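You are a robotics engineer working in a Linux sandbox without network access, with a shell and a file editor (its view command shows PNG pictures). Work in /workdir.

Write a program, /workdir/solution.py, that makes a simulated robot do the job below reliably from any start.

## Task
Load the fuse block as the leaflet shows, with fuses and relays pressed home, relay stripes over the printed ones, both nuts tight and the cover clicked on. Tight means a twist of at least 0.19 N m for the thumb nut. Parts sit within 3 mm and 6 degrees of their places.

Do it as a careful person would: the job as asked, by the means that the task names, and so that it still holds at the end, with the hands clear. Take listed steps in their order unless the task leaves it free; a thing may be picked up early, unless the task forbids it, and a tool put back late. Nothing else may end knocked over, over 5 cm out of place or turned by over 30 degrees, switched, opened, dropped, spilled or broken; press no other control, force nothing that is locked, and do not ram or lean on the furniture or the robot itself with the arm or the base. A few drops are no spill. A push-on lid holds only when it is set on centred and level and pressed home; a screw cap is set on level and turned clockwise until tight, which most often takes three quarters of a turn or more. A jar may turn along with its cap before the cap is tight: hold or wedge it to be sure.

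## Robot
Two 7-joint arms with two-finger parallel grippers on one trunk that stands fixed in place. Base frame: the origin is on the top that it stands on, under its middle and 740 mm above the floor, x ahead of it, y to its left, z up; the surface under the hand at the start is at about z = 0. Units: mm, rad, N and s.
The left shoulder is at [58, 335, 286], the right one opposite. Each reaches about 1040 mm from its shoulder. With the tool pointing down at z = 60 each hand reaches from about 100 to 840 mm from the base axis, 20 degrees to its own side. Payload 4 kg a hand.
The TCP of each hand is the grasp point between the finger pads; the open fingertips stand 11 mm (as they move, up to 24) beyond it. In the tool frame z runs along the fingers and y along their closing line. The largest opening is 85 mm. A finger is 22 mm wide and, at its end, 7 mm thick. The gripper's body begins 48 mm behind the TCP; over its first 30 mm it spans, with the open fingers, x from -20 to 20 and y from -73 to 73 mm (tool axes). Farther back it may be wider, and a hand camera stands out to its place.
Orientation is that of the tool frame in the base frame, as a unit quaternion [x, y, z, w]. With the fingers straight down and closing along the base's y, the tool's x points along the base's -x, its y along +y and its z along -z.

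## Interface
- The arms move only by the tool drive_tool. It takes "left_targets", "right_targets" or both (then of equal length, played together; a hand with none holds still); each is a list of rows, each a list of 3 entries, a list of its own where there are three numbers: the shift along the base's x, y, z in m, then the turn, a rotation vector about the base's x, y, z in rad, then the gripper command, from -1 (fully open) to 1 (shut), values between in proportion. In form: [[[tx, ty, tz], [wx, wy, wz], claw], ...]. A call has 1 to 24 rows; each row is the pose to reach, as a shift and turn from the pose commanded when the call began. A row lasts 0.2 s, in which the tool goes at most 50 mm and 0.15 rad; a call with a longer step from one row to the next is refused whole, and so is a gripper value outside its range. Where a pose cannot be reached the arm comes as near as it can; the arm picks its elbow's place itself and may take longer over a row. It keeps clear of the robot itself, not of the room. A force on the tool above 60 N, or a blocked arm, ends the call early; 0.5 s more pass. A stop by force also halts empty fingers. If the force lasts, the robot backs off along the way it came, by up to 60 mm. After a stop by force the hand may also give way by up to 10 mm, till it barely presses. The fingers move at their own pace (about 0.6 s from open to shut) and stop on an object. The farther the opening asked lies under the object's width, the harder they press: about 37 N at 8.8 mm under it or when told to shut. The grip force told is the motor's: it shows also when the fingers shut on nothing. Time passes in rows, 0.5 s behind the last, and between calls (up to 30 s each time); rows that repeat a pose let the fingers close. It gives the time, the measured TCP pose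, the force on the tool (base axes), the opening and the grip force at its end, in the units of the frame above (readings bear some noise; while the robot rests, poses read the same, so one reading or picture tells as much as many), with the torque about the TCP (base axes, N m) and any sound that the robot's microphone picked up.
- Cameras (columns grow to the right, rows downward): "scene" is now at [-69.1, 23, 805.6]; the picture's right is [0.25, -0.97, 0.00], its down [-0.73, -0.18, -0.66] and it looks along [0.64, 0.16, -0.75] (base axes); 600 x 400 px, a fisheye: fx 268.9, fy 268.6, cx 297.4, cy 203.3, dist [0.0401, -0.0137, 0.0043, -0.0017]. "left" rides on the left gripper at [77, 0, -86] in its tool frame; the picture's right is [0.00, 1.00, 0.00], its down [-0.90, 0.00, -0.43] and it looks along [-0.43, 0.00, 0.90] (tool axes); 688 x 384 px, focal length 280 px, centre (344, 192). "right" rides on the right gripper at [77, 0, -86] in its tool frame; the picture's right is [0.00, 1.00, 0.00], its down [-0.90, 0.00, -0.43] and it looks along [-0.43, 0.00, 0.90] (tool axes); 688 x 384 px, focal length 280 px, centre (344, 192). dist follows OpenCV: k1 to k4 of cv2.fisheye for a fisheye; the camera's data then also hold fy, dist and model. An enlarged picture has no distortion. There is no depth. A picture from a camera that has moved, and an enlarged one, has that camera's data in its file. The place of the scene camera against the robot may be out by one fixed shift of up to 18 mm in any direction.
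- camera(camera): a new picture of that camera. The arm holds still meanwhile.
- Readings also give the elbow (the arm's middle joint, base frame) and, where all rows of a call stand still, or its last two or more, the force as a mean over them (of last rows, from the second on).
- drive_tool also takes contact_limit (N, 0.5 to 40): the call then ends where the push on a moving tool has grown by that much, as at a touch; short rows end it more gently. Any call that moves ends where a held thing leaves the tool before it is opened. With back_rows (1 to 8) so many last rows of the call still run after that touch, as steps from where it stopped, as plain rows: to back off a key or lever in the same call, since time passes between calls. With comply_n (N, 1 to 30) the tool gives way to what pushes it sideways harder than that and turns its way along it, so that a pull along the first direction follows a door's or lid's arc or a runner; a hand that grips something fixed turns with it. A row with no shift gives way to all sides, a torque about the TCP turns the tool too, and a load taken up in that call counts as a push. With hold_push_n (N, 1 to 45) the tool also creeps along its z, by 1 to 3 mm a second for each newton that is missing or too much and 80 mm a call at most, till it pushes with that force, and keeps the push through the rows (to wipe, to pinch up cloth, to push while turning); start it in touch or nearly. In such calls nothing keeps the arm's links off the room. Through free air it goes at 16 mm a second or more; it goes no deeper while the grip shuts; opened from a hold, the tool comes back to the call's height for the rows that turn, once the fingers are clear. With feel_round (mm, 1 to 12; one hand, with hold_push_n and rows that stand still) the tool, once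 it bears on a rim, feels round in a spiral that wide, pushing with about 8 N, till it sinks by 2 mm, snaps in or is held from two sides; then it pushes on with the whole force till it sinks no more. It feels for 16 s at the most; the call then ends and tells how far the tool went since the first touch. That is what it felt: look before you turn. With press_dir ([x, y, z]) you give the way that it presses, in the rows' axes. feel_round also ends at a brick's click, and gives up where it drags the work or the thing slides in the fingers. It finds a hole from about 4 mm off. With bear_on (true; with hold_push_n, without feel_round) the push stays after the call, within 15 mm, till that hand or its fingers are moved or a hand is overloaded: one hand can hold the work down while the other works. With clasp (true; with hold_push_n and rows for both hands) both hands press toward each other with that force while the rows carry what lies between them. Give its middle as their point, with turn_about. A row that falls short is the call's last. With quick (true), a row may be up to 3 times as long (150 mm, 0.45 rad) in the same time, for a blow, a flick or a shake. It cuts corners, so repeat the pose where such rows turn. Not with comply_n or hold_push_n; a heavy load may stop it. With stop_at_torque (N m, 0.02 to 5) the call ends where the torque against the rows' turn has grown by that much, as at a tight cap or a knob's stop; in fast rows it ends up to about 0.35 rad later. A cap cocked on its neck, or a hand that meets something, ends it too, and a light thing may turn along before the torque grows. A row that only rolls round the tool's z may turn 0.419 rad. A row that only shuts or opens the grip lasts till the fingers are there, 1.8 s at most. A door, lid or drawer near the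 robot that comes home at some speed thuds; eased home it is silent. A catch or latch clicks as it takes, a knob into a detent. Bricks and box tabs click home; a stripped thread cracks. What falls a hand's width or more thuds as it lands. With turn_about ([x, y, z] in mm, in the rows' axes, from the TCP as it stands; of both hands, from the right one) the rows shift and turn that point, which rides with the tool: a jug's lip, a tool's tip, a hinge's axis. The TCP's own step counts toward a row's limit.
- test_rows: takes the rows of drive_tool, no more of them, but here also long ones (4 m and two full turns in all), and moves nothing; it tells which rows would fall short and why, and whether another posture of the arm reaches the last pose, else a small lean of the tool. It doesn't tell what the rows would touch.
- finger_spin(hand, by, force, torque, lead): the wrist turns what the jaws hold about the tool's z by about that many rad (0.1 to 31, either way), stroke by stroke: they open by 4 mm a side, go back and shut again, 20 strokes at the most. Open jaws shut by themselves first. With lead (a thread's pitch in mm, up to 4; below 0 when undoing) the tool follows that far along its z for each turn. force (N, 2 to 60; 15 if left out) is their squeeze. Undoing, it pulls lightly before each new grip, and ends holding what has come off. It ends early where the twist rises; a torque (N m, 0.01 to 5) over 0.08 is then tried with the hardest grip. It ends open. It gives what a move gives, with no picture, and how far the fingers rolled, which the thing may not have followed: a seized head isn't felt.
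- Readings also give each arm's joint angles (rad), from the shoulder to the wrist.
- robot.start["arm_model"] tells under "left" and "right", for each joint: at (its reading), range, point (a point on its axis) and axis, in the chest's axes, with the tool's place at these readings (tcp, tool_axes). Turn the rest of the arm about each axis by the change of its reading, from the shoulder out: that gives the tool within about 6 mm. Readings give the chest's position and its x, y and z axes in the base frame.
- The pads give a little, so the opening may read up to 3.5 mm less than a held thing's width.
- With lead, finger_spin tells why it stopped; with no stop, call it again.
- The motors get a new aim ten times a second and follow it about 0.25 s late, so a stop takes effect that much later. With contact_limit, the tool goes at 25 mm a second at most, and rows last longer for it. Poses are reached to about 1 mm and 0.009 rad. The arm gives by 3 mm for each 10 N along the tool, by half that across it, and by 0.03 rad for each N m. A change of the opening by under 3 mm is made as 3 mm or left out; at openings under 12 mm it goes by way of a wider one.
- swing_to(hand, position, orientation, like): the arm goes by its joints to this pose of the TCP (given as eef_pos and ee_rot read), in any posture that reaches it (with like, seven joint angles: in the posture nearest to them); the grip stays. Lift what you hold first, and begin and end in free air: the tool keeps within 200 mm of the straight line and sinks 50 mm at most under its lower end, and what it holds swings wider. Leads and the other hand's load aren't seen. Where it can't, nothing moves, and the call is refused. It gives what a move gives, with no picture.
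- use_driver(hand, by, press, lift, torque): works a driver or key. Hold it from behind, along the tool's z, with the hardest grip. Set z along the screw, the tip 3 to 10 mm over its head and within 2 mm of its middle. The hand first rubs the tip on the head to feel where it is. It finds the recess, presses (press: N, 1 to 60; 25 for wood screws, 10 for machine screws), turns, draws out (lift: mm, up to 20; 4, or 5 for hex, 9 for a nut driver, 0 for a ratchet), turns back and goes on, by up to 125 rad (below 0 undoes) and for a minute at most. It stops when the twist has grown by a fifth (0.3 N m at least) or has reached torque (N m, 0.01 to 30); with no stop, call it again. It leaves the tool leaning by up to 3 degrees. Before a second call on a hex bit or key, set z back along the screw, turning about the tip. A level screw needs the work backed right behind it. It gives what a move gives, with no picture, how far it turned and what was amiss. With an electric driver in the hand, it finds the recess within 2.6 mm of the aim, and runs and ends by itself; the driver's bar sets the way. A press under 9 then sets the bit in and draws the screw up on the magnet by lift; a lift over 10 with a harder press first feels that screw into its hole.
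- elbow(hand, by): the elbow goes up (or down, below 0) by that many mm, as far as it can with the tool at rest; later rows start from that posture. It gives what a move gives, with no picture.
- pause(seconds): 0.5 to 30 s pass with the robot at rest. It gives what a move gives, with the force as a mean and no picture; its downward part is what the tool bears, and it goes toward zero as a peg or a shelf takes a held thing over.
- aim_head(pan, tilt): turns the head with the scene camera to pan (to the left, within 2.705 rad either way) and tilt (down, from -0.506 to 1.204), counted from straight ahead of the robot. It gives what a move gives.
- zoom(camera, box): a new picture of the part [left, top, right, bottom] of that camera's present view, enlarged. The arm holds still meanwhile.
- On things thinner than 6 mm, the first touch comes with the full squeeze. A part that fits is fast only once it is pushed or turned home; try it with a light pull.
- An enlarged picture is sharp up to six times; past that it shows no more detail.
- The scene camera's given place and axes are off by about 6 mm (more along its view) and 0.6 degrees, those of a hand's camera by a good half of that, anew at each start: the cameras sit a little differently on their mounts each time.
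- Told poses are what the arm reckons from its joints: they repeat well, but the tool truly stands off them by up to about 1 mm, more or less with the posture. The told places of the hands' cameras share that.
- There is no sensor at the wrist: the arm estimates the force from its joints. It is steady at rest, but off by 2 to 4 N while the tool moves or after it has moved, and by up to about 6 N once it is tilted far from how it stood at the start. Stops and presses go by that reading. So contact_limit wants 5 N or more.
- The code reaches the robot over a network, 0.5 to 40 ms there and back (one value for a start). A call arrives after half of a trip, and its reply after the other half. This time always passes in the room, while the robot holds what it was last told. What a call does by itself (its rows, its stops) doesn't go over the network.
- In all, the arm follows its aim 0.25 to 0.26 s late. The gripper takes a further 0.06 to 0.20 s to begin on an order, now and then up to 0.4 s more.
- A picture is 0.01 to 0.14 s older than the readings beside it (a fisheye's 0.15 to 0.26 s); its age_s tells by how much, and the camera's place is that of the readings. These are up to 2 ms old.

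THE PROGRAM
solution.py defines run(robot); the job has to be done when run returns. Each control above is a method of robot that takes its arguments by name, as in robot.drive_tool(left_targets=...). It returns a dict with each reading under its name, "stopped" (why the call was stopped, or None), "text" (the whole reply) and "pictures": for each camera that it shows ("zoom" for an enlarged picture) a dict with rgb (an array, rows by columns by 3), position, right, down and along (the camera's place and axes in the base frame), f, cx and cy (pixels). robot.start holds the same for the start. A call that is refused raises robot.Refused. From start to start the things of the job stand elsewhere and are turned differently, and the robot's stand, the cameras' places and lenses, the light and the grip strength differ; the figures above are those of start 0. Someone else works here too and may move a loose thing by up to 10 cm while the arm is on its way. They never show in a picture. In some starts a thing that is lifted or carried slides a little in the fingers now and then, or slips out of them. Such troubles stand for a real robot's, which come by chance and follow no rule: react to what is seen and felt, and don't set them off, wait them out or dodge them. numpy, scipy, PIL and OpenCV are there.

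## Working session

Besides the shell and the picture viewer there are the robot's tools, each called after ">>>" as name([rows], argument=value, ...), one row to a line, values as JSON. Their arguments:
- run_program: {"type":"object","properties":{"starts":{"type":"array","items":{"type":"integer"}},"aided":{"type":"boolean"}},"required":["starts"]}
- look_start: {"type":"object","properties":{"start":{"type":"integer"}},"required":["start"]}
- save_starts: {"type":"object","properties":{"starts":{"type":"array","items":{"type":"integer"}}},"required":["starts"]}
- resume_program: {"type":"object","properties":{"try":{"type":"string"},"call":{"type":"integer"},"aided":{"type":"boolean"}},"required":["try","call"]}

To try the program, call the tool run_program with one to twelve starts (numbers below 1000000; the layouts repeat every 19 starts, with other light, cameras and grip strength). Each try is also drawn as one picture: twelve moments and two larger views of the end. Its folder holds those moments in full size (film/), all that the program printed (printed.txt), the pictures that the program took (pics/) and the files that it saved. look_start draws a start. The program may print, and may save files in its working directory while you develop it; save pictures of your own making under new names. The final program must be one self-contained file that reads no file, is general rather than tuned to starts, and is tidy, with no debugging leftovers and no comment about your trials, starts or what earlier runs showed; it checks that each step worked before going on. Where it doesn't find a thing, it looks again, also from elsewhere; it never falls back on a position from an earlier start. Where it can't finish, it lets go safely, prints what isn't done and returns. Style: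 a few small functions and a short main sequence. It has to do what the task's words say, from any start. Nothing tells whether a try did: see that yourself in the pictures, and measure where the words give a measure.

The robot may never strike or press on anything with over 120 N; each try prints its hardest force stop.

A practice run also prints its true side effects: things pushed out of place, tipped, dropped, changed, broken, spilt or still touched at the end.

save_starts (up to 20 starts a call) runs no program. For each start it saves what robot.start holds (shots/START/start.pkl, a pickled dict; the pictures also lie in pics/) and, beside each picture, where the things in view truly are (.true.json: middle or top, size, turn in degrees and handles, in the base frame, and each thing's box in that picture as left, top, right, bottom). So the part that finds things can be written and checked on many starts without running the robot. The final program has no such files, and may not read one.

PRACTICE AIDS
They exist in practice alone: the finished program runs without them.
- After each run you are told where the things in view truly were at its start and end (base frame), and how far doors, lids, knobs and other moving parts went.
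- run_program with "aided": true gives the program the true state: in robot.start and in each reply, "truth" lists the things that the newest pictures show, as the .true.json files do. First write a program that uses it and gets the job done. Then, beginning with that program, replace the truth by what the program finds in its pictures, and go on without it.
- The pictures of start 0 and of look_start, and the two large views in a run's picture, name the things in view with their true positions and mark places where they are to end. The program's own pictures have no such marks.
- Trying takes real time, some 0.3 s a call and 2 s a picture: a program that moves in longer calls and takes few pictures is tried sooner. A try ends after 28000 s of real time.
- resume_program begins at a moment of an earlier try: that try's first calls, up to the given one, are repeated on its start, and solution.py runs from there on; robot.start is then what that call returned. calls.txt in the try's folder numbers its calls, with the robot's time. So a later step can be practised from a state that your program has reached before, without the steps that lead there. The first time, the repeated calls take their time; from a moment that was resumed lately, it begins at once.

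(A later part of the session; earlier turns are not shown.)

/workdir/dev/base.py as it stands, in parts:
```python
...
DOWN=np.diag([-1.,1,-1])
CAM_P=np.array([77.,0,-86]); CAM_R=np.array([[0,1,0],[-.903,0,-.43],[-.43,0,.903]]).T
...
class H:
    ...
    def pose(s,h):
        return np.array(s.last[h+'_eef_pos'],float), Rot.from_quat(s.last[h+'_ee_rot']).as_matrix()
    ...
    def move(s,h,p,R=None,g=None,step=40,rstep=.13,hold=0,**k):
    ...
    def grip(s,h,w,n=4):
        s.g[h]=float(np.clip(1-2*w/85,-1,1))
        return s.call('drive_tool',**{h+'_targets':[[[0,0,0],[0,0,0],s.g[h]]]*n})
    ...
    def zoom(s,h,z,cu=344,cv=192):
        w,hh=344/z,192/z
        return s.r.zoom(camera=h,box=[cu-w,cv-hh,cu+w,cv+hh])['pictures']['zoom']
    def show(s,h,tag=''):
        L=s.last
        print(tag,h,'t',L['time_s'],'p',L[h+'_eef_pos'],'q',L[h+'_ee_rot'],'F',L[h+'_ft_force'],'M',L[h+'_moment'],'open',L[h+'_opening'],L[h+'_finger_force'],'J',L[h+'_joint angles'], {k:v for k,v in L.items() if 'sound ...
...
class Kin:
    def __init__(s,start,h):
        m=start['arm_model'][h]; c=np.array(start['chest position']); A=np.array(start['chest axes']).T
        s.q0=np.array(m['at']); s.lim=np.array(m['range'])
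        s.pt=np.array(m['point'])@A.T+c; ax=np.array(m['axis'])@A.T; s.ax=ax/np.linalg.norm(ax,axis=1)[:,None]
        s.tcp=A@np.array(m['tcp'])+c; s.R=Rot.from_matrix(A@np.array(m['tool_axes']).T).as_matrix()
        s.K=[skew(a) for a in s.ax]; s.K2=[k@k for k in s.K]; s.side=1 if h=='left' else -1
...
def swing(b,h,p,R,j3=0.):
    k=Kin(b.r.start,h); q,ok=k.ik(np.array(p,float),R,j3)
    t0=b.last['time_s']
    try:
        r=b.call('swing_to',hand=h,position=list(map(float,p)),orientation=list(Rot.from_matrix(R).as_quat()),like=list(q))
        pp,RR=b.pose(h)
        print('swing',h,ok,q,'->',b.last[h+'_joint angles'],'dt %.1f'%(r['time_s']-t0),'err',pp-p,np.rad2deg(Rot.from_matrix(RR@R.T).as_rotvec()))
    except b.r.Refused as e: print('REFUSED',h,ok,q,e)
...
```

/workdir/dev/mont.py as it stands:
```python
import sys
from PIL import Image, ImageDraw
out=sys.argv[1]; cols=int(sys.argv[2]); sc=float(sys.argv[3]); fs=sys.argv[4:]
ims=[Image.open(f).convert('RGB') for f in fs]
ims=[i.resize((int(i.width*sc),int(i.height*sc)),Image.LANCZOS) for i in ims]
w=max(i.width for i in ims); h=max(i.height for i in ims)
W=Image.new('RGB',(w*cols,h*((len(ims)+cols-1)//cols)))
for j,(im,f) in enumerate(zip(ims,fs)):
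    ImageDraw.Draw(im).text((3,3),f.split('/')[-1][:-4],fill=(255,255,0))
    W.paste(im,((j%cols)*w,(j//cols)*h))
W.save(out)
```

View /workdir/pics/m.png

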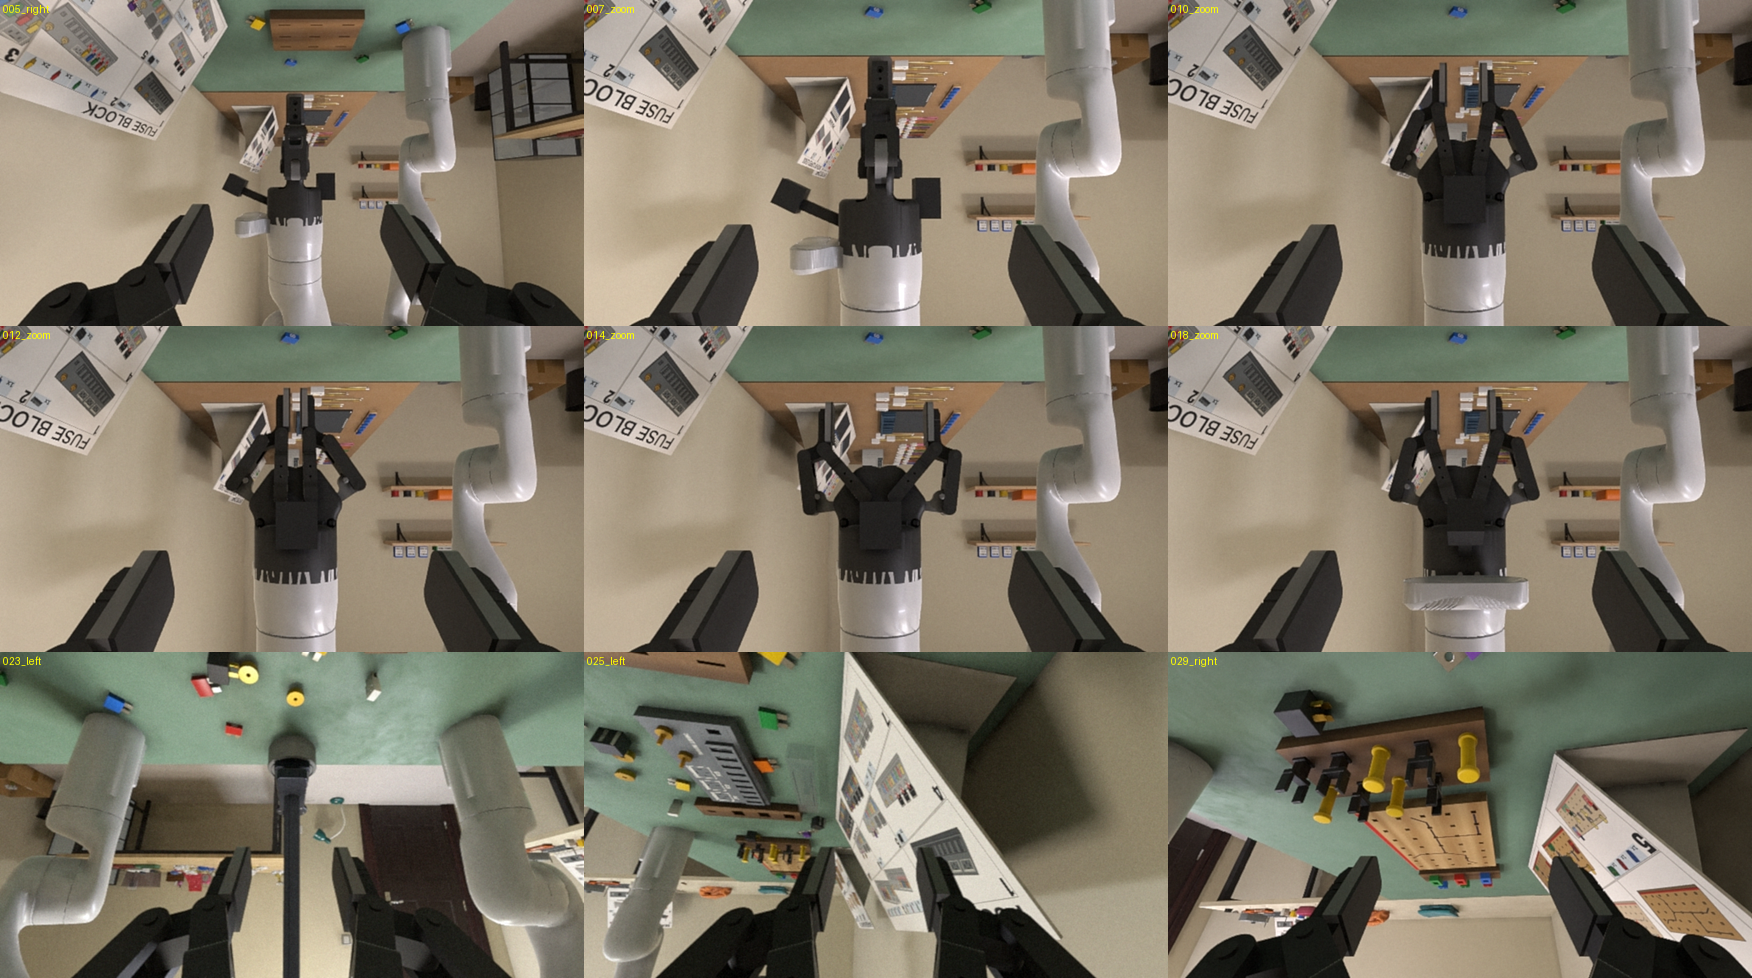

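```bash
cd /workdir; cat > dev/fit.py <<'E'
import numpy as np, cv2, json
from scipy.spatial.transform import Rotation as Rot
from scipy.optimize import least_squares
from scipy.ndimage import map_coordinates
np.set_printoptions(precision=2, suppress=True, linewidth=200)
def Rz(a): return Rot.from_rotvec([0,0,a]).as_matrix()
def RV(v): return Rot.from_rotvec(v).as_matrix()
D=np.deg2rad
def load(path):
    d=json.load(open(path[:-4]+'.json')); d['rgb']=cv2.imread(path)[:,:,::-1].copy()
    d['o']=np.array(d['position'],float); d['A']=Rot.from_matrix(np.array([d['right'],d['down'],d['along']]).T).as_matrix()
    d['img']=cv2.GaussianBlur(d['rgb'].astype(np.float32),(0,0),.8); d['name']=path
    return d
def proj(v,P,c=np.zeros(6)):
    A=v['A']@RV(c[3:]); o=v['o']+v['A']@c[:3]
    q=(P-o)@A
    return q[...,:2]/q[...,2:]*v['f']+[v['cx'],v['cy']]
def samp(segs,n=8):
    segs=np.array(segs,float); t=(np.arange(n)+.5)/n*.8+.1
    P=segs[:,:1]+(segs[:,1:]-segs[:,:1])*t[None,:,None]
    T=np.repeat((segs[:,1]-segs[:,0])[:,None],n,1)
    return P.reshape(-1,3),(T/np.linalg.norm(T,axis=2,keepdims=True)).reshape(-1,3)
def search(v,uv,nrm,w,pol=None,thr=4):
    s=np.arange(-w,w+.01,.5)
    pts=uv[:,None]+nrm[:,None]*s[None,:,None]
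    pr=np.stack([map_coordinates(v['img'][...,k],[pts[...,1]-.5,pts[...,0]-.5],order=1,mode='nearest') for k in range(3)],-1)
    g=pr[:,2:]-pr[:,:-2]
    m=np.linalg.norm(g,axis=2)
    if pol is not None:
        m=np.where(pol[:,None]==0,m,np.maximum(0,g.sum(2)*pol[:,None]/1.7))
    ss=s[1:-1]; k=np.argmax(m*np.exp(-.5*(ss/w*1.2)**2),1); k=np.clip(k,2,len(ss)-3); i=np.arange(len(uv))
    a,b,c=m[i,k-2],m[i,k],m[i,k+2]
    off=ss[k]+np.clip(.5*(a-c)/np.minimum(a-2*b+c,-1e-6),-1,1)
    H,W=v['img'].shape[:2]
    ok=(b>thr)&(uv[:,0]>w)&(uv[:,0]<W-w)&(uv[:,1]>w)&(uv[:,1]<H-w)
    return off,ok
def rect(cx,cy,w,h,z):
    c=[(cx-w/2,cy-h/2,z),(cx+w/2,cy-h/2,z),(cx+w/2,cy+h/2,z),(cx-w/2,cy+h/2,z)]
    return [(c[i],c[(i+1)%4]) for i in range(4)]
def circ(cx,cy,r,z,n=12):
    a=np.arange(n)*2*np.pi/n; c=np.c_[cx+r*np.cos(a),cy+r*np.sin(a),0*a+z]; t=np.c_[-np.sin(a),np.cos(a),0*a]*.05
    return [(c[i]-t[i],c[i]+t[i]) for i in range(n)]
def bundle(views,model,par,fixed=(),widths=(14,8,4,3,2.5),viewsig=.4,draw=None,prior={},camsig=4,n=8):
    """model(par dict, view index)-> segs(world), pol"""
    names=[k for k in par if k not in fixed]; x=np.r_[[par[k] for k in names],np.zeros(6+6*len(views))]; N=len(names)
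    def un(x): p=dict(par); p.update(zip(names,x[:N])); return p
    def cam(x,i): c=x[N:N+6]+x[N+6+6*i:N+12+6*i]; return np.r_[c[:3],c[3:]/200]
    for w in widths:
        obs=[]
        for i,v in enumerate(views):
            segs,pol=model(un(x),i); P,T=samp(segs,n); pol=np.repeat(pol,n)
            uv=proj(v,P,cam(x,i)); t=proj(v,P+T*.1,cam(x,i))-uv; t/=np.linalg.norm(t,axis=1)[:,None]; nr=np.c_[t[:,1],-t[:,0]]
            off,ok=search(v,uv,nr,w,pol); obs.append((uv+nr*off[:,None],nr,ok))
        def res(x):
            r=[]; p=un(x)
            for i,v in enumerate(views):
                P,_=samp(model(p,i)[0],n); m,nr,ok=obs[i]
                e=((proj(v,P[ok],cam(x,i))-m[ok])*nr[ok]).sum(1)/max(.4,w/8)
                r.append(np.sign(e)*np.sqrt(np.log1p(e*e))*.5)
            r+= [x[N:N+3]/camsig,x[N+3:N+6]/camsig*3,(x[N+6:].reshape(-1,6)/[viewsig,viewsig,viewsig,viewsig*.6,viewsig*.6,viewsig*.6]).ravel(),np.array([(p[k]-par[k])/prior.get(k,(3 if w<5 else .1)) for k in names])]
            return np.concatenate(r)
        x=least_squares(res,x,max_nfev=8,diff_step=None,x_scale=1).x
    p=un(x); print({k:round(float(p[k]),2) for k in names}); print('cam',x[N:N+3],np.rad2deg(x[N+3:N+6]/200))
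    out=[]
    for i,v in enumerate(views):
        P,_=samp(model(p,i)[0],n); m,nr,ok=obs[i]; uv=proj(v,P,cam(x,i)); e=((uv-m)*nr).sum(1)[ok]
        print(i,'n',ok.sum(),'med|e| %.2f'%np.median(abs(e)),'view',x[N+6+6*i:N+9+6*i],np.rad2deg(x[N+9+6*i:N+12+6*i]/200))
        im=cv2.resize(v['rgb'],None,fx=2,fy=2,interpolation=cv2.INTER_CUBIC)
        for a in uv: cv2.circle(im,(int(np.clip(a[0],-9,999)*32-8),int(np.clip(a[1],-9,999)*32-8)),16,(255,0,0),-1,cv2.LINE_AA,4)
        out.append(im)
    if draw:
        for i,im in enumerate(out): cv2.imwrite(f'{draw}{i}.png',im[:,:,::-1])
    return p,[cam(x,i) for i in range(len(views))]
E
cat > dev/blk.py <<'E'
from fit import *
import pickle
views=[load(f'/workdir/runs/006_start0/pics/{k:03d}_zoom.png') for k in (4,7,9,11,13,16)]
par=dict(X=329,Y=52,yaw=91,top=20,rx=-48,rp=42,ry=29,fo=34,fi=32,sw=29,sh=4,sy=13,strip=26,fx=-12,fp=20,fy=-31,pw=9.5,pl=30,stw=182,stl=36,stx=-12,sty=-31,hx=97,hy=-31,hw=9,hl=16,s1=42,s2=92,sy2=29,sr=9.5,sz=28,L=224,W=112,
  b1y=8,b1l=7,b1w=1.6,b2x=8.4,b2y=0,b3y=-7.5)
def model(p,i):
    S=[];pol=[]
    def add(s,q): S.extend(s); pol.extend([q]*len(s))
    z=p['top']
    for k in (-1,0,1):
        x=p['rx']+k*p['rp']; y=p['ry']
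        add(rect(x,y,p['fo'],p['fo'],z),1); add(rect(x,y,p['fi'],p['fi'],z),-1); add(rect(x,y+p['sy'],p['sw'],p['sh'],z),1)
        add(rect(x,y+p['b1y'],p['b1l'],p['b1w'],z),-1)
        for a,b in ((p['b2x'],p['b2y']),(-p['b2x'],p['b2y']),(0,p['b3y'])): add(rect(x+a,y+b,p['b1w'],p['b1l'],z),-1)
    for k in range(-4,5): add(rect(p['fx']+k*p['fp'],p['fy'],p['pw'],p['pl'],p['strip']),-1)
    add(rect(p['stx'],p['sty'],p['stw'],p['stl'],p['strip']),0); add(rect(p['hx'],p['hy'],p['hw'],p['hl'],z),-1)
    add(rect(0,0,p['L'],p['W'],z),0)
    if i<4:
      for s in ('s1','s2'): add(circ(p[s],p['sy2'],p['sr'],p['sz']),0)
    S=np.array(S,float)@Rz(D(p['yaw'])).T+[p['X'],p['Y'],0]
    return S,-np.array(pol)
p,c=bundle(views,model,par,fixed=('L',),prior=dict(X=3,Y=3,yaw=1,top=1),draw='/workdir/pics/b',n=4,widths=(14,8,5,4,3,2.5))
pickle.dump((p,c),open('blk.pkl','wb'))
E
cd dev; time python3 blk.py; cd ..; python3 dev/mont.py pics/m.png 2 0.7 pics/b1.png pics/b3.png pics/b4.png pics/b5.png
```

```text
{'X': 330.18, 'Y': 55.91, 'yaw': 90.44, 'top': 19.26, 'rx': -49.26, 'rp': 42.04, 'ry': 28.58, 'fo': 34.0, 'fi': 31.58, 'sw': 28.54, 'sh': 3.86, 'sy': 15.04, 'strip': 23.79, 'fx': -11.88, 'fp': 19.95, 'fy': -30.29, 'pw': 8.04, 'pl': 30.41, 'stw': 182.72, 'stl': 36.41, 'stx': -12.31, 'sty': -31.39, 'hx': 96.67, 'hy': -28.86, 'hw': 7.67, 'hl': 16.05, 's1': 42.11, 's2': 92.13, 'sy2': 29.91, 'sr': 9.02, 'sz': 26.87, 'W': 112.13, 'b1y': 8.04, 'b1l': 7.6, 'b1w': 0.99, 'b2x': 8.4, 'b2y': -0.12, 'b3y': -7.44}
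cam [ 1.24 -0.2   1.34] [-0.19  0.14  0.11]
0 n 309 med|e| 0.09 view [-0.01 -0.09 -0.21] [ 0.03  0.01 -0.05]
1 n 194 med|e| 0.18 view [ 0.03 -0.15  0.4 ] [ 0.01  0.02 -0.01]
2 n 284 med|e| 0.13 view [ 0.18 -0.   -0.5 ] [ 0.    0.01 -0.04]
3 n 204 med|e| 0.09 view [-0.46  0.09 -0.1 ] [-0.02 -0.05 -0.01]
4 n 254 med|e| 0.16 view [0.04 0.16 0.32] [-0.03  0.    0.07]
5 n 173 med|e| 0.15 view [ 0.23 -0.01  0.11] [0.   0.01 0.05]
real	0m9.204s
user	0m13.281s
sys	0m0.269s
```

View /workdir/pics/m.png

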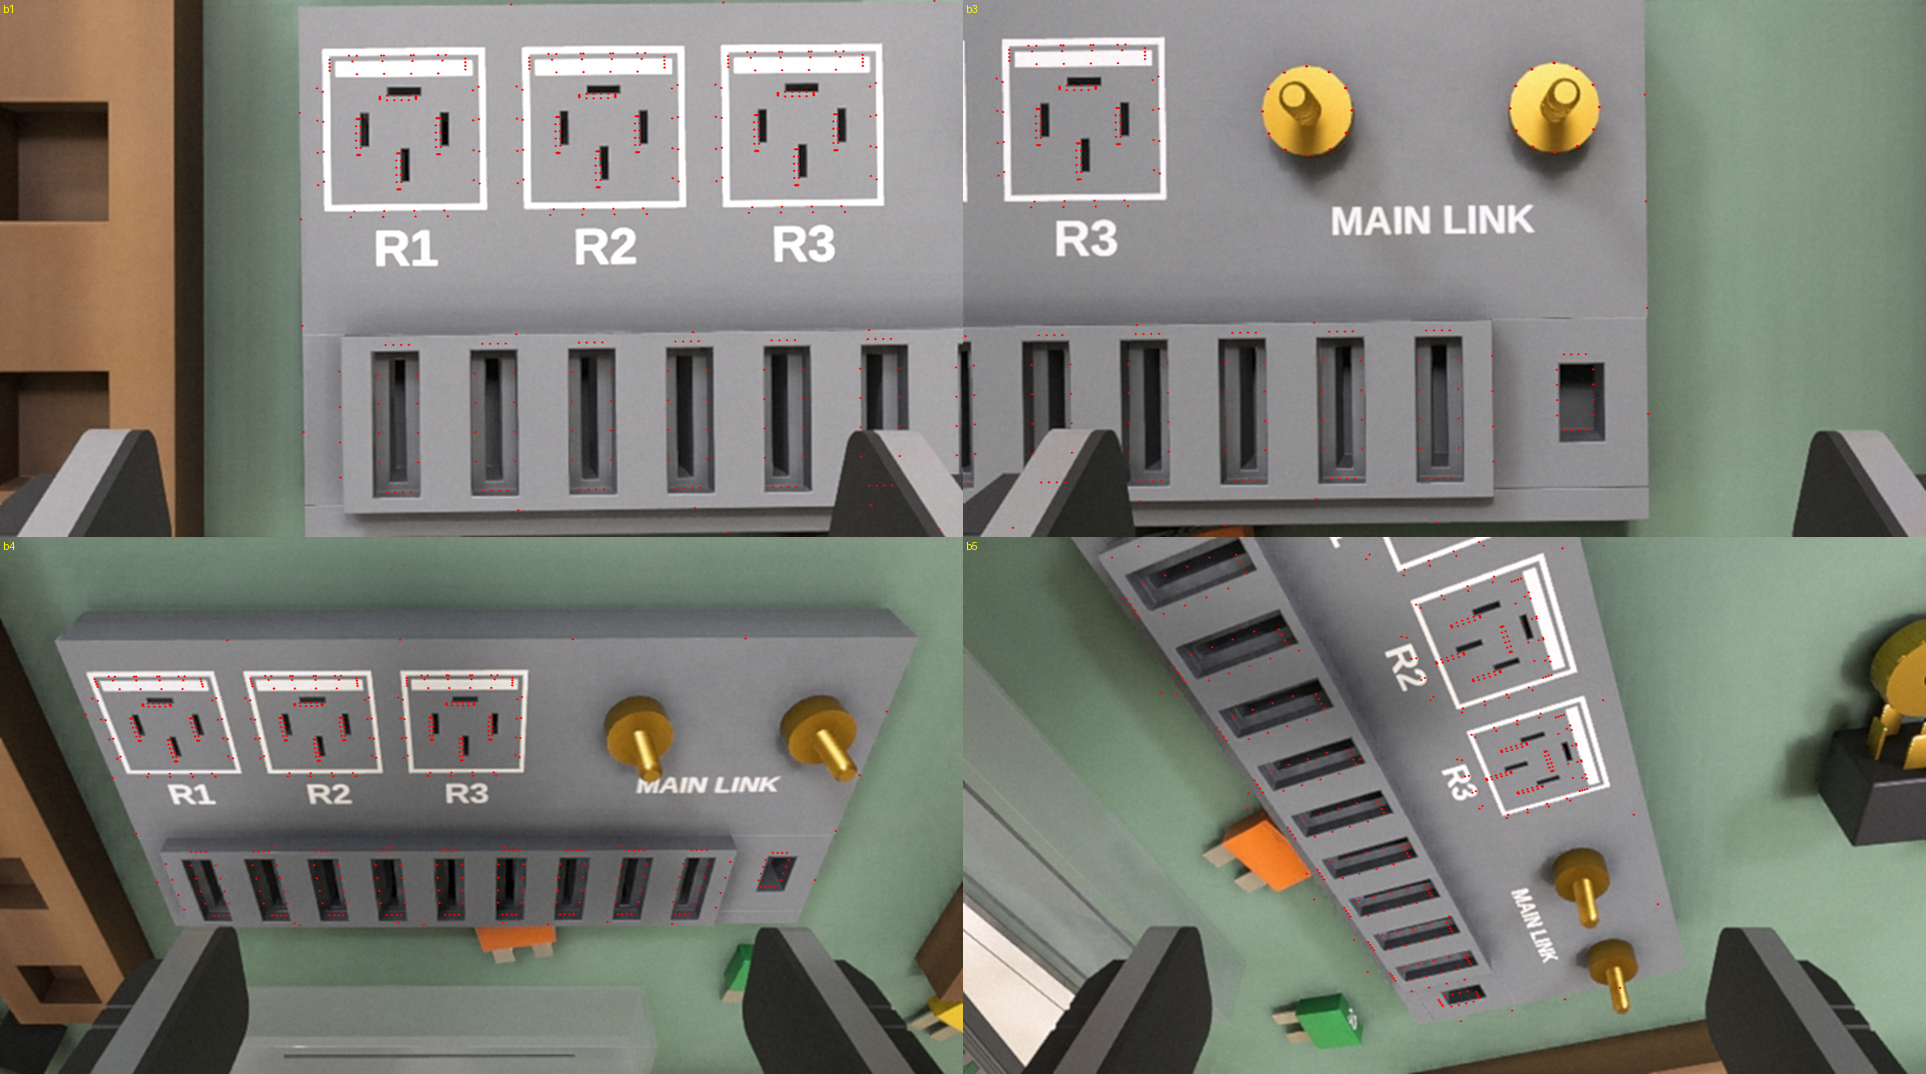

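```bash
cd /workdir/dev; sed -i 's/return S,-np.array(pol)/return S,np.array(pol)/; s/X=329,Y=52,yaw=91,top=20,rx=-48,rp=42,ry=29/X=330.2,Y=55.9,yaw=90.5,top=20,rx=-48,rp=42,ry=30/; s/fy=-31,/fy=-31.5,/; s/hy=-31,/hy=-31.5,/;s/strip=26/strip=25/' blk.py; sed -i 's/widths=(14,8,5,4,3,2.5))/widths=(14,12,10,8,5,4,3,2.5,2.5),viewsig=.6)/' blk.py;  python3 blk.py; cd ..; python3 dev/mont.py pics/m.png 2 0.6 pics/b1.png pics/b3.png pics/b4.png pics/b5.png
```

```text
{'X': 330.06, 'Y': 52.16, 'yaw': 90.58, 'top': 19.12, 'rx': -47.95, 'rp': 42.02, 'ry': 29.91, 'fo': 34.25, 'fi': 31.3, 'sw': 28.87, 'sh': 3.35, 'sy': 12.79, 'strip': 25.93, 'fx': -11.97, 'fp': 20.01, 'fy': -31.03, 'pw': 9.74, 'pl': 29.8, 'stw': 181.72, 'stl': 36.04, 'stx': -12.01, 'sty': -31.03, 'hx': 98.01, 'hy': -31.01, 'hw': 9.57, 'hl': 16.47, 's1': 42.06, 's2': 92.06, 'sy2': 29.93, 'sr': 9.02, 'sz': 26.94, 'W': 112.1, 'b1y': 8.05, 'b1l': 6.98, 'b1w': 1.67, 'b2x': 8.4, 'b2y': 0.05, 'b3y': -7.46}
cam [-2.8  -0.34  1.44] [-0.22  0.18 -0.05]
0 n 620 med|e| 0.10 view [ 0.03 -0.2  -0.21] [ 0.03  0.02 -0.04]
1 n 445 med|e| 0.12 view [ 0.11 -0.01  0.54] [0.03 0.03 0.02]
2 n 554 med|e| 0.11 view [ 0.28 -0.11 -0.54] [-0.    0.03 -0.04]
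3 n 318 med|e| 0.10 view [-0.45 -0.09 -0.17] [ 0.01 -0.03 -0.01]
4 n 528 med|e| 0.12 view [-0.03  0.1   0.44] [-0.01  0.04  0.12]
5 n 411 med|e| 0.14 view [ 0.    0.31 -0.04] [-0.07 -0.08 -0.06]
```

View /workdir/pics/m.png

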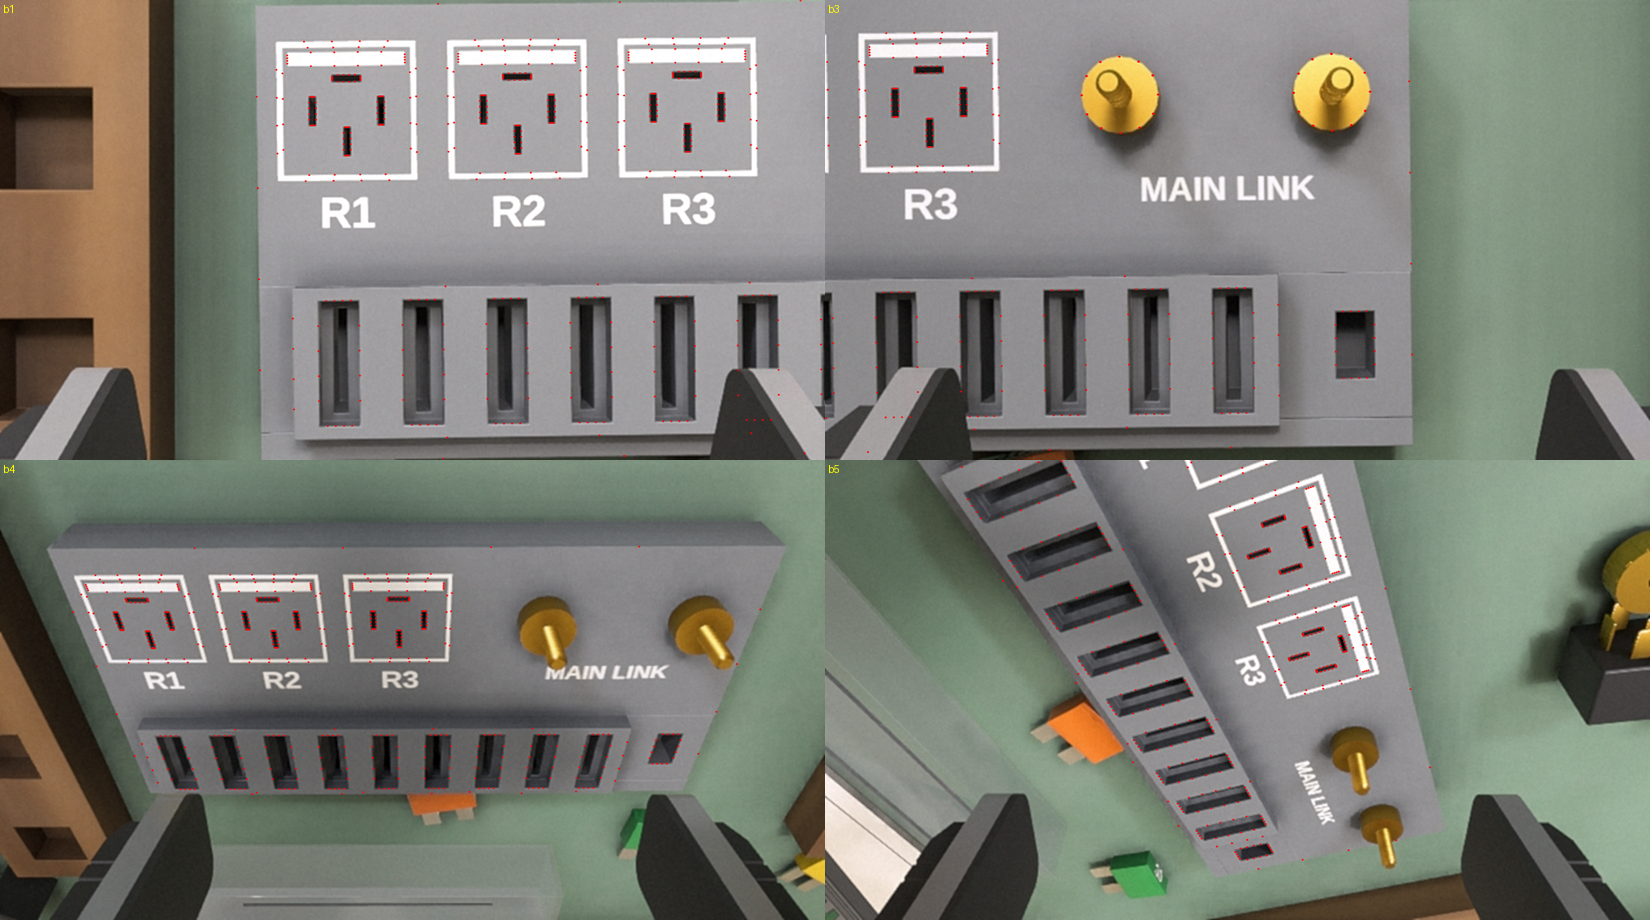

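```bash
cd /workdir; cat > dev/e3.py <<'E'
def frame(z,x):
    z=np.array(z,float); z/=np.linalg.norm(z); x=np.array(x,float); x-=z*(x@z); x/=np.linalg.norm(x)
    return np.array([x,np.cross(z,x),z]).T
def zoomat(b,h,P,z):
    p,R=b.pose(h); q=CAM_R.T@(R.T@(np.array(P)-p)-CAM_P)
    u=np.clip(344+280*q[0]/q[2],344/z,688-344/z); v=np.clip(192+280*q[1]/q[2],192/z,384-192/z)
    return b.zoom(h,z,u,v)
def run(robot):
    b=H(robot); A='right'; B='left'
    swing(b,B,[400,350,250],Rz(D(180))@DOWN)
    a=D(157); bl=np.array([np.cos(a),np.sin(a),0]); c=np.array([222,-29,4.5])-bl*6.5
    R=frame([0,0,-1],-bl)
    b.grip(A,44)
    swing(b,A,c+[0,0,100],R)
    b.move(A,c*[1,1,0]+[0,0,45],R); zoomat(b,A,c,3); b.show(A)
    b.move(A,c*[1,1,0]+[0,0,24],R,step=10); b.show(A)
    r=b.grip(A,20,5); b.show(A)
    zoomat(b,A,c,4)
    b.move(A,c+[0,0,120],R); b.show(A)
    s=np.sqrt(.5); n=np.array([0,-s,s]); u=np.array([0,s,s]); Hc=np.array([380,0,130.])
    RA=frame(-n,u); swing(b,A,Hc+n*19.5,RA)
    RB=frame(-u,[1,0,0]); b.grip(B,20)
    swing(b,B,Hc+u*(22+60),RB)
    zoomat(b,A,Hc,4); zoomat(b,B,Hc,4)
    b.move(B,Hc+u*(22+20),RB); zoomat(b,B,Hc,4)
    b.move(B,Hc+u*22,RB,step=5); b.show(B); b.show(A)
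    robot.camera(camera=A); 
    r=b.grip(B,0,4); b.show(B); b.show(A)
    r=b.grip(A,44,4); b.show(B); b.show(A)
    b.move(A,Hc+n*70,RA); zoomat(b,A,Hc,4); zoomat(b,B,Hc,4)
    swing(b,A,[380,-300,220],Rz(D(180))@DOWN)
    Rb=Rz(D(90.58)); slot=Rb@[-92,-31,0]+[329.6,52.2,0]
    R=frame([0,0,-1],Rb[:,1])
    swing(b,B,slot+[0,0,130],R)
    z0=27+24+23   # tcp height with blade tips at strip top
    b.move(B,slot+[0,0,z0+5],R); b.move(B,slot+[0,0,z0+5],R); b.show(B)
    zoomat(b,B,slot+[0,0,40],4); zoomat(b,B,slot+[0,0,40],1.5)
    for k in range(12):
        r=b.move(B,slot+[0,0,z0-2*(k+1)],R,contact_limit=20,hold=2); b.show(B)
        print([l for l in r['text'].split('\n') if not l.startswith(('left_','right_','chest','head','time','truth'))])
        if r['stopped'] or r[B+'_ft_force'][2]>25: break
    zoomat(b,B,slot+[0,0,40],4)
    b.grip(B,18); b.move(B,slot+[0,0,140],R); zoomat(b,B,slot+[0,0,30],4)
    print([t for t in b.last['truth'] if 'yellow' in t['name']])
E
cat dev/base.py dev/e3.py > solution.py
```

```text
(no output)
```

>>> run_program(starts=[0], aided=true)

```text
start 0: the program ran to its end; ended at 68 s after 45 calls; force stops 0; side effects: none; picture: runs/008_start0/film.png
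truly, at the start (base frame, mm): fuse block middle [329.0, 52.0, 23.0], turned 91.0 degrees; main fuse link middle [446.0, -267.0, 8.0], turned 30.0 degrees; fuse puller middle [177.0, -112.0, 19.0], turned 72.0 degrees; yellow fuse middle [222.0, -29.0, 5.0], turned 156.0 degrees; red fuse middle [65.0, 109.0, 5.0], turned 162.0 degrees; green fuse middle [186.0, 418.0, 5.0], turned -39.0 degrees; blue fuse middle [389.0, 447.0, 5.0], turned 63.0 degrees; yellow fuse middle [463.0, 266.0, 5.0], turned -34.0 degrees; orange fuse middle [407.0, 65.0, 5.0], turned 13.0 degrees; green fuse middle [438.0, 171.0, 5.0], turned -6.0 degrees; red fuse middle [163.0, 125.0, 5.0], turned -83.0 degrees; blue fuse middle [126.0, 280.0, 5.0], turned 42.0 degrees; relay middle [289.0, -298.0, 14.0], turned -2.0 degrees; relay middle [480.0, -164.0, 14.0], turned -128.0 degrees; relay middle [199.0, 91.0, 14.0], turned -101.0 degrees; thumb nut middle [149.0, -5.0, 7.0], turned 159.0 degrees
truly, at the end (base frame, mm): fuse block middle [329.0, 52.0, 23.0], turned 91.0 degrees; main fuse link middle [446.0, -267.0, 8.0], turned 30.0 degrees; fuse puller middle [177.0, -112.0, 19.0], turned 72.0 degrees; yellow fuse middle [206.0, -31.0, 5.0], turned 22.0 degrees; red fuse middle [65.0, 109.0, 5.0], turned 162.0 degrees; green fuse middle [186.0, 418.0, 5.0], turned -39.0 degrees; blue fuse middle [389.0, 447.0, 5.0], turned 63.0 degrees; yellow fuse middle [463.0, 266.0, 5.0], turned -34.0 degrees; orange fuse middle [407.0, 65.0, 5.0], turned 13.0 degrees; green fuse middle [438.0, 171.0, 5.0], turned -6.0 degrees; red fuse middle [163.0, 125.0, 5.0], turned -83.0 degrees; blue fuse middle [126.0, 280.0, 5.0], turned 42.0 degrees; relay middle [289.0, -298.0, 14.0], turned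 -2.0 degrees; relay middle [480.0, -164.0, 14.0], turned -128.0 degrees; relay middle [199.0, 91.0, 14.0], turned -101.0 degrees; thumb nut middle [149.0, -5.0, 7.0], turned 159.0 degrees
1.745, -6.283]"]
 left t 56.6 p [361.4, -39.2, 65.6] q [-0.005, 1.0, 0.001, -0.005] F [0.3, 0.6, 0.1] M [-0.1, 0.11, -0.07] open 0.0 29.6 J [0.855, 0.695, -0.037, 1.717, 0.026, 0.737, 2.227] {}
["left joints allow a turn about the tool's z of: [1.745, -6.283]"]
 left t 57.7 p [361.4, -39.4, 64.5] q [-0.006, 1.0, -0.001, 0.003] F [0.7, -0.3, 0.7] M [0.09, 0.13, -0.11] open 0.0 29.9 J [0.867, 0.691, -0.028, 1.731, 0.035, 0.714, 2.213] {}
["left joints allow a turn about the tool's z of: [1.745, -6.283]"]
 left t 58.9 p [361.5, -39.8, 61.8] q [-0.006, 1.0, -0.002, -0.001] F [0.4, -0.2, 1.3] M [-0.06, 0.08, -0.06] open 0.0 29.9 J [0.859, 0.698, -0.037, 1.728, 0.03, 0.716, 2.222] {}
["left joints allow a turn about the tool's z of: [1.745, -6.283]"]
 left t 60.0 p [361.3, -39.8, 59.7] q [-0.006, 1.0, 0.003, 0.003] F [0.6, -0.4, 1.2] M [-0.04, 0.09, -0.12] open 0.0 29.9 J [0.873, 0.703, -0.026, 1.724, 0.038, 0.717, 2.208] {}
["left joints allow a turn about the tool's z of: [1.745, -6.283]"]
 left t 61.1 p [361.2, -39.3, 58.5] q [-0.006, 1.0, -0.002, -0.001] F [1.0, 0.2, -0.1] M [-0.1, 0.1, -0.13] open 0.0 29.8 J [0.857, 0.703, -0.037, 1.731, 0.031, 0.705, 2.22] {}
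["left joints allow a turn about the tool's z of: [1.745, -6.283]"]
 left t 62.2 p [361.3, -39.1, 55.8] q [-0.003, 1.0, 0.001, -0.002] F [-0.4, -0.2, -0.2] M [0.04, 0.02, -0.11] open 0.0 29.5 J [0.859, 0.71, -0.037, 1.726, 0.035, 0.709, 2.222] {}
["left joints allow a turn about the tool's z of: [1.745, -6.283]"]
 left t 63.3 p [361.6, -40.1, 54.0] q [-0.003, 1.0, 0.001, -0.002] F [-0.1, -0.2, 0.0] M [0.05, 0.05, -0.08] open 0.0 29.9 J [0.859, 0.716, -0.037, 1.724, 0.037, 0.705, 2.22] {}
["left joints allow a turn about the tool's z of: [1.745, -6.283]"]
 left t 64.4 p [362.3, -38.6, 52.1] q [-0.008, 1.0, -0.002, 0.003] F [0.3, -0.5, -0.6] M [0.08, 0.12, -0.08] open 0.0 30.0 J [0.862, 0.712, -0.031, 1.742, 0.038, 0.681, 2.21] {}
["left joints allow a turn about the tool's z of: [1.745, -6.283]"]
 left t 65.5 p [361.5, -40.1, 49.9] q [-0.004, 1.0, 0.001, -0.002] F [0.8, 0.9, 0.2] M [-0.2, 0.17, -0.11] open 0.0 29.6 J [0.859, 0.724, -0.038, 1.728, 0.037, 0.696, 2.218] {}
["left joints allow a turn about the tool's z of: [1.745, -6.283]"]
[{'name': 'yellow fuse', 'centre': [206.0, -31.0, 5.0], 'size': [9.0, 30.0, 35.0], 'yaw': 22.0, 'tilt': 89, 'foot_top_z': [0.0, 9.0]}, {'name': 'yellow fuse', 'centre': [463.0, 266.0, 5.0], 'size': [9.0, 30.0, 35.0], 'yaw': -34.0, 'tilt': 89, 'foot_top_z': [0.0, 9.0]}]
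```

```bash
cd /workdir; R=$(ls -d runs/* | tail -1); cat $R/printed.txt | sed 's/J \[.*//' | cut -c1-230 | head -48; python3 dev/mont.py pics/m.png 3 0.85 $(ls $R/pics/*.png | tail -n +4)
```

```text
swing left True [-0.06  0.14  0.    1.9   0.    1.1   0.06] -> [-0.112, 0.145, -0.054, 1.897, 0.009, 1.098, 0.058] dt 7.7 err [0.3 0.1 0.2] [-0.   -0.11 -0.23]
swing right True [ 1.05  0.4   0.    2.14  0.    0.6  -1.46] -> [1.068, 0.4, 0.019, 2.14, -0.017, 0.6, -1.431] dt 11.9 err [ 0.22 -0.06  0.  ] [0.14 0.09 0.27]
 right t 22.3 p [227.1, -31.4, 44.9] q [0.98, -0.201, 0.002, 0.0] F [1.2, 0.2, 0.1] M [-0.14, -0.06, -0.01] open 44.5 0.1 
 right t 23.4 p [228.5, -31.1, 24.1] q [0.98, -0.201, -0.002, 0.002] F [0.8, -0.1, 0.3] M [-0.15, 0.1, -0.01] open 44.5 0.0 
 right t 25.1 p [228.5, -31.2, 24.2] q [0.98, -0.201, -0.002, 0.002] F [1.1, -0.2, 0.4] M [-0.11, 0.13, -0.03] open 30.1 31.7 
 right t 26.3 p [228.1, -32.4, 125.0] q [0.98, -0.198, 0.0, -0.002] F [1.7, -0.9, -0.6] M [0.28, -0.07, -0.01] open 30.1 31.2 
REFUSED right True [ 0.29  0.52  0.    2.21 -1.43  0.75  2.55] it found no way there; nothing moved
swing left True [ 0.16  0.39  0.    2.2  -1.2   0.85  0.81] -> [0.141, 0.389, -0.028, 2.199, -1.185, 0.836, 0.799] dt 4.1 err [-0.3   0.22  0.52] [ 0.23 -0.04 -0.11]
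 left t 34.6 p [380.6, 15.8, 145.9] q [0.923, -0.001, 0.002, 0.385] F [0.3, -1.2, 2.1] M [0.26, 0.21, -0.1] open 19.5 0.0 
 right t 34.6 p [228.2, -32.4, 124.4] q [0.98, -0.199, 0.0, -0.002] F [1.7, -0.8, -0.4] M [0.26, -0.07, 0.04] open 30.1 31.0 
 left t 36.1 p [380.7, 15.7, 145.9] q [0.924, 0.001, -0.003, 0.382] F [0.8, -0.2, 1.2] M [0.07, 0.27, -0.13] open 0.0 29.3 
 right t 36.1 p [228.1, -32.4, 124.4] q [0.98, -0.199, 0.0, -0.002] F [1.6, -1.0, -0.5] M [0.3, -0.06, 0.05] open 30.1 31.6 
 left t 37.6 p [380.7, 15.7, 145.9] q [0.924, 0.001, -0.003, 0.382] F [0.7, -0.4, 1.3] M [0.11, 0.23, -0.12] open 0.0 29.8 
 right t 37.6 p [228.1, -32.4, 124.3] q [0.98, -0.199, 0.0, -0.002] F [1.6, -1.0, -0.6] M [0.29, -0.05, 0.05] open 44.2 0.1 
swing right True [ 0.09  0.14  0.    2.01  0.    0.99 -0.09] -> [0.061, 0.14, -0.033, 2.016, 0.007, 0.983, -0.101] dt 4.2 err [ 0.1  0.1 -0.2] [-0.11 -0.23 -0.23]
swing left True [ 0.88  0.58  0.    1.67 -0.    0.89  2.25] -> [0.852, 0.588, -0.051, 1.66, 0.038, 0.899, 2.213] dt 4.9 err [-0.53 -0.02  0.1 ] [ 0.34  0.12 -0.12]
 left t 52.1 p [361.9, -39.3, 78.9] q [-0.005, 1.0, -0.002, 0.001] F [-0.3, -1.0, -0.3] M [0.15, 0.01, 0.02] open 0.0 29.7 
 left t 53.3 p [360.8, -40.1, 72.0] q [-0.005, 1.0, 0.002, 0.0] F [1.1, -0.2, 0.3] M [0.12, 0.19, 0.09] open 0.0 29.5 
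["left joints allow a turn about the tool's z of: [1.745, -6.283]"]
 left t 54.4 p [361.8, -39.4, 71.1] q [-0.005, 1.0, 0.002, 0.0] F [1.1, 0.2, 0.2] M [0.05, 0.18, 0.09] open 0.0 29.7 
["left joints allow a turn about the tool's z of: [1.745, -6.283]"]
 left t 55.5 p [361.9, -39.6, 67.5] q [-0.005, 1.0, -0.003, 0.001] F [0.9, 0.7, -0.3] M [-0.07, 0.26, 0.05] open 0.0 29.6 
["left joints allow a turn about the tool's z of: [1.745, -6.283]"]
 left t 56.6 p [361.4, -39.2, 65.6] q [-0.005, 1.0, 0.001, -0.005] F [0.3, 0.6, 0.1] M [-0.1, 0.11, -0.07] open 0.0 29.6 
["left joints allow a turn about the tool's z of: [1.745, -6.283]"]
 left t 57.7 p [361.4, -39.4, 64.5] q [-0.006, 1.0, -0.001, 0.003] F [0.7, -0.3, 0.7] M [0.09, 0.13, -0.11] open 0.0 29.9 
["left joints allow a turn about the tool's z of: [1.745, -6.283]"]
 left t 58.9 p [361.5, -39.8, 61.8] q [-0.006, 1.0, -0.002, -0.001] F [0.4, -0.2, 1.3] M [-0.06, 0.08, -0.06] open 0.0 29.9 
["left joints allow a turn about the tool's z of: [1.745, -6.283]"]
 left t 60.0 p [361.3, -39.8, 59.7] q [-0.006, 1.0, 0.003, 0.003] F [0.6, -0.4, 1.2] M [-0.04, 0.09, -0.12] open 0.0 29.9 
["left joints allow a turn about the tool's z of: [1.745, -6.283]"]
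 left t 61.1 p [361.2, -39.3, 58.5] q [-0.006, 1.0, -0.002, -0.001] F [1.0, 0.2, -0.1] M [-0.1, 0.1, -0.13] open 0.0 29.8 
["left joints allow a turn about the tool's z of: [1.745, -6.283]"]
 left t 62.2 p [361.3, -39.1, 55.8] q [-0.003, 1.0, 0.001, -0.002] F [-0.4, -0.2, -0.2] M [0.04, 0.02, -0.11] open 0.0 29.5 
["left joints allow a turn about the tool's z of: [1.745, -6.283]"]
 left t 63.3 p [361.6, -40.1, 54.0] q [-0.003, 1.0, 0.001, -0.002] F [-0.1, -0.2, 0.0] M [0.05, 0.05, -0.08] open 0.0 29.9 
["left joints allow a turn about the tool's z of: [1.745, -6.283]"]
 left t 64.4 p [362.3, -38.6, 52.1] q [-0.008, 1.0, -0.002, 0.003] F [0.3, -0.5, -0.6] M [0.08, 0.12, -0.08] open 0.0 30.0 
["left joints allow a turn about the tool's z of: [1.745, -6.283]"]
 left t 65.5 p [361.5, -40.1, 49.9] q [-0.004, 1.0, 0.001, -0.002] F [0.8, 0.9, 0.2] M [-0.2, 0.17, -0.11] open 0.0 29.6 
["left joints allow a turn about the tool's z of: [1.745, -6.283]"]
[{'name': 'yellow fuse', 'centre': [206.0, -31.0, 5.0], 'size': [9.0, 30.0, 35.0], 'yaw': 22.0, 'tilt': 89, 'foot_top_z': [0.0, 9.0]}, {'name': 'yellow fuse', 'centre': [463.0, 266.0, 5.0], 'size': [9.0, 30.0, 35.0], 'yaw': -34.0,
```

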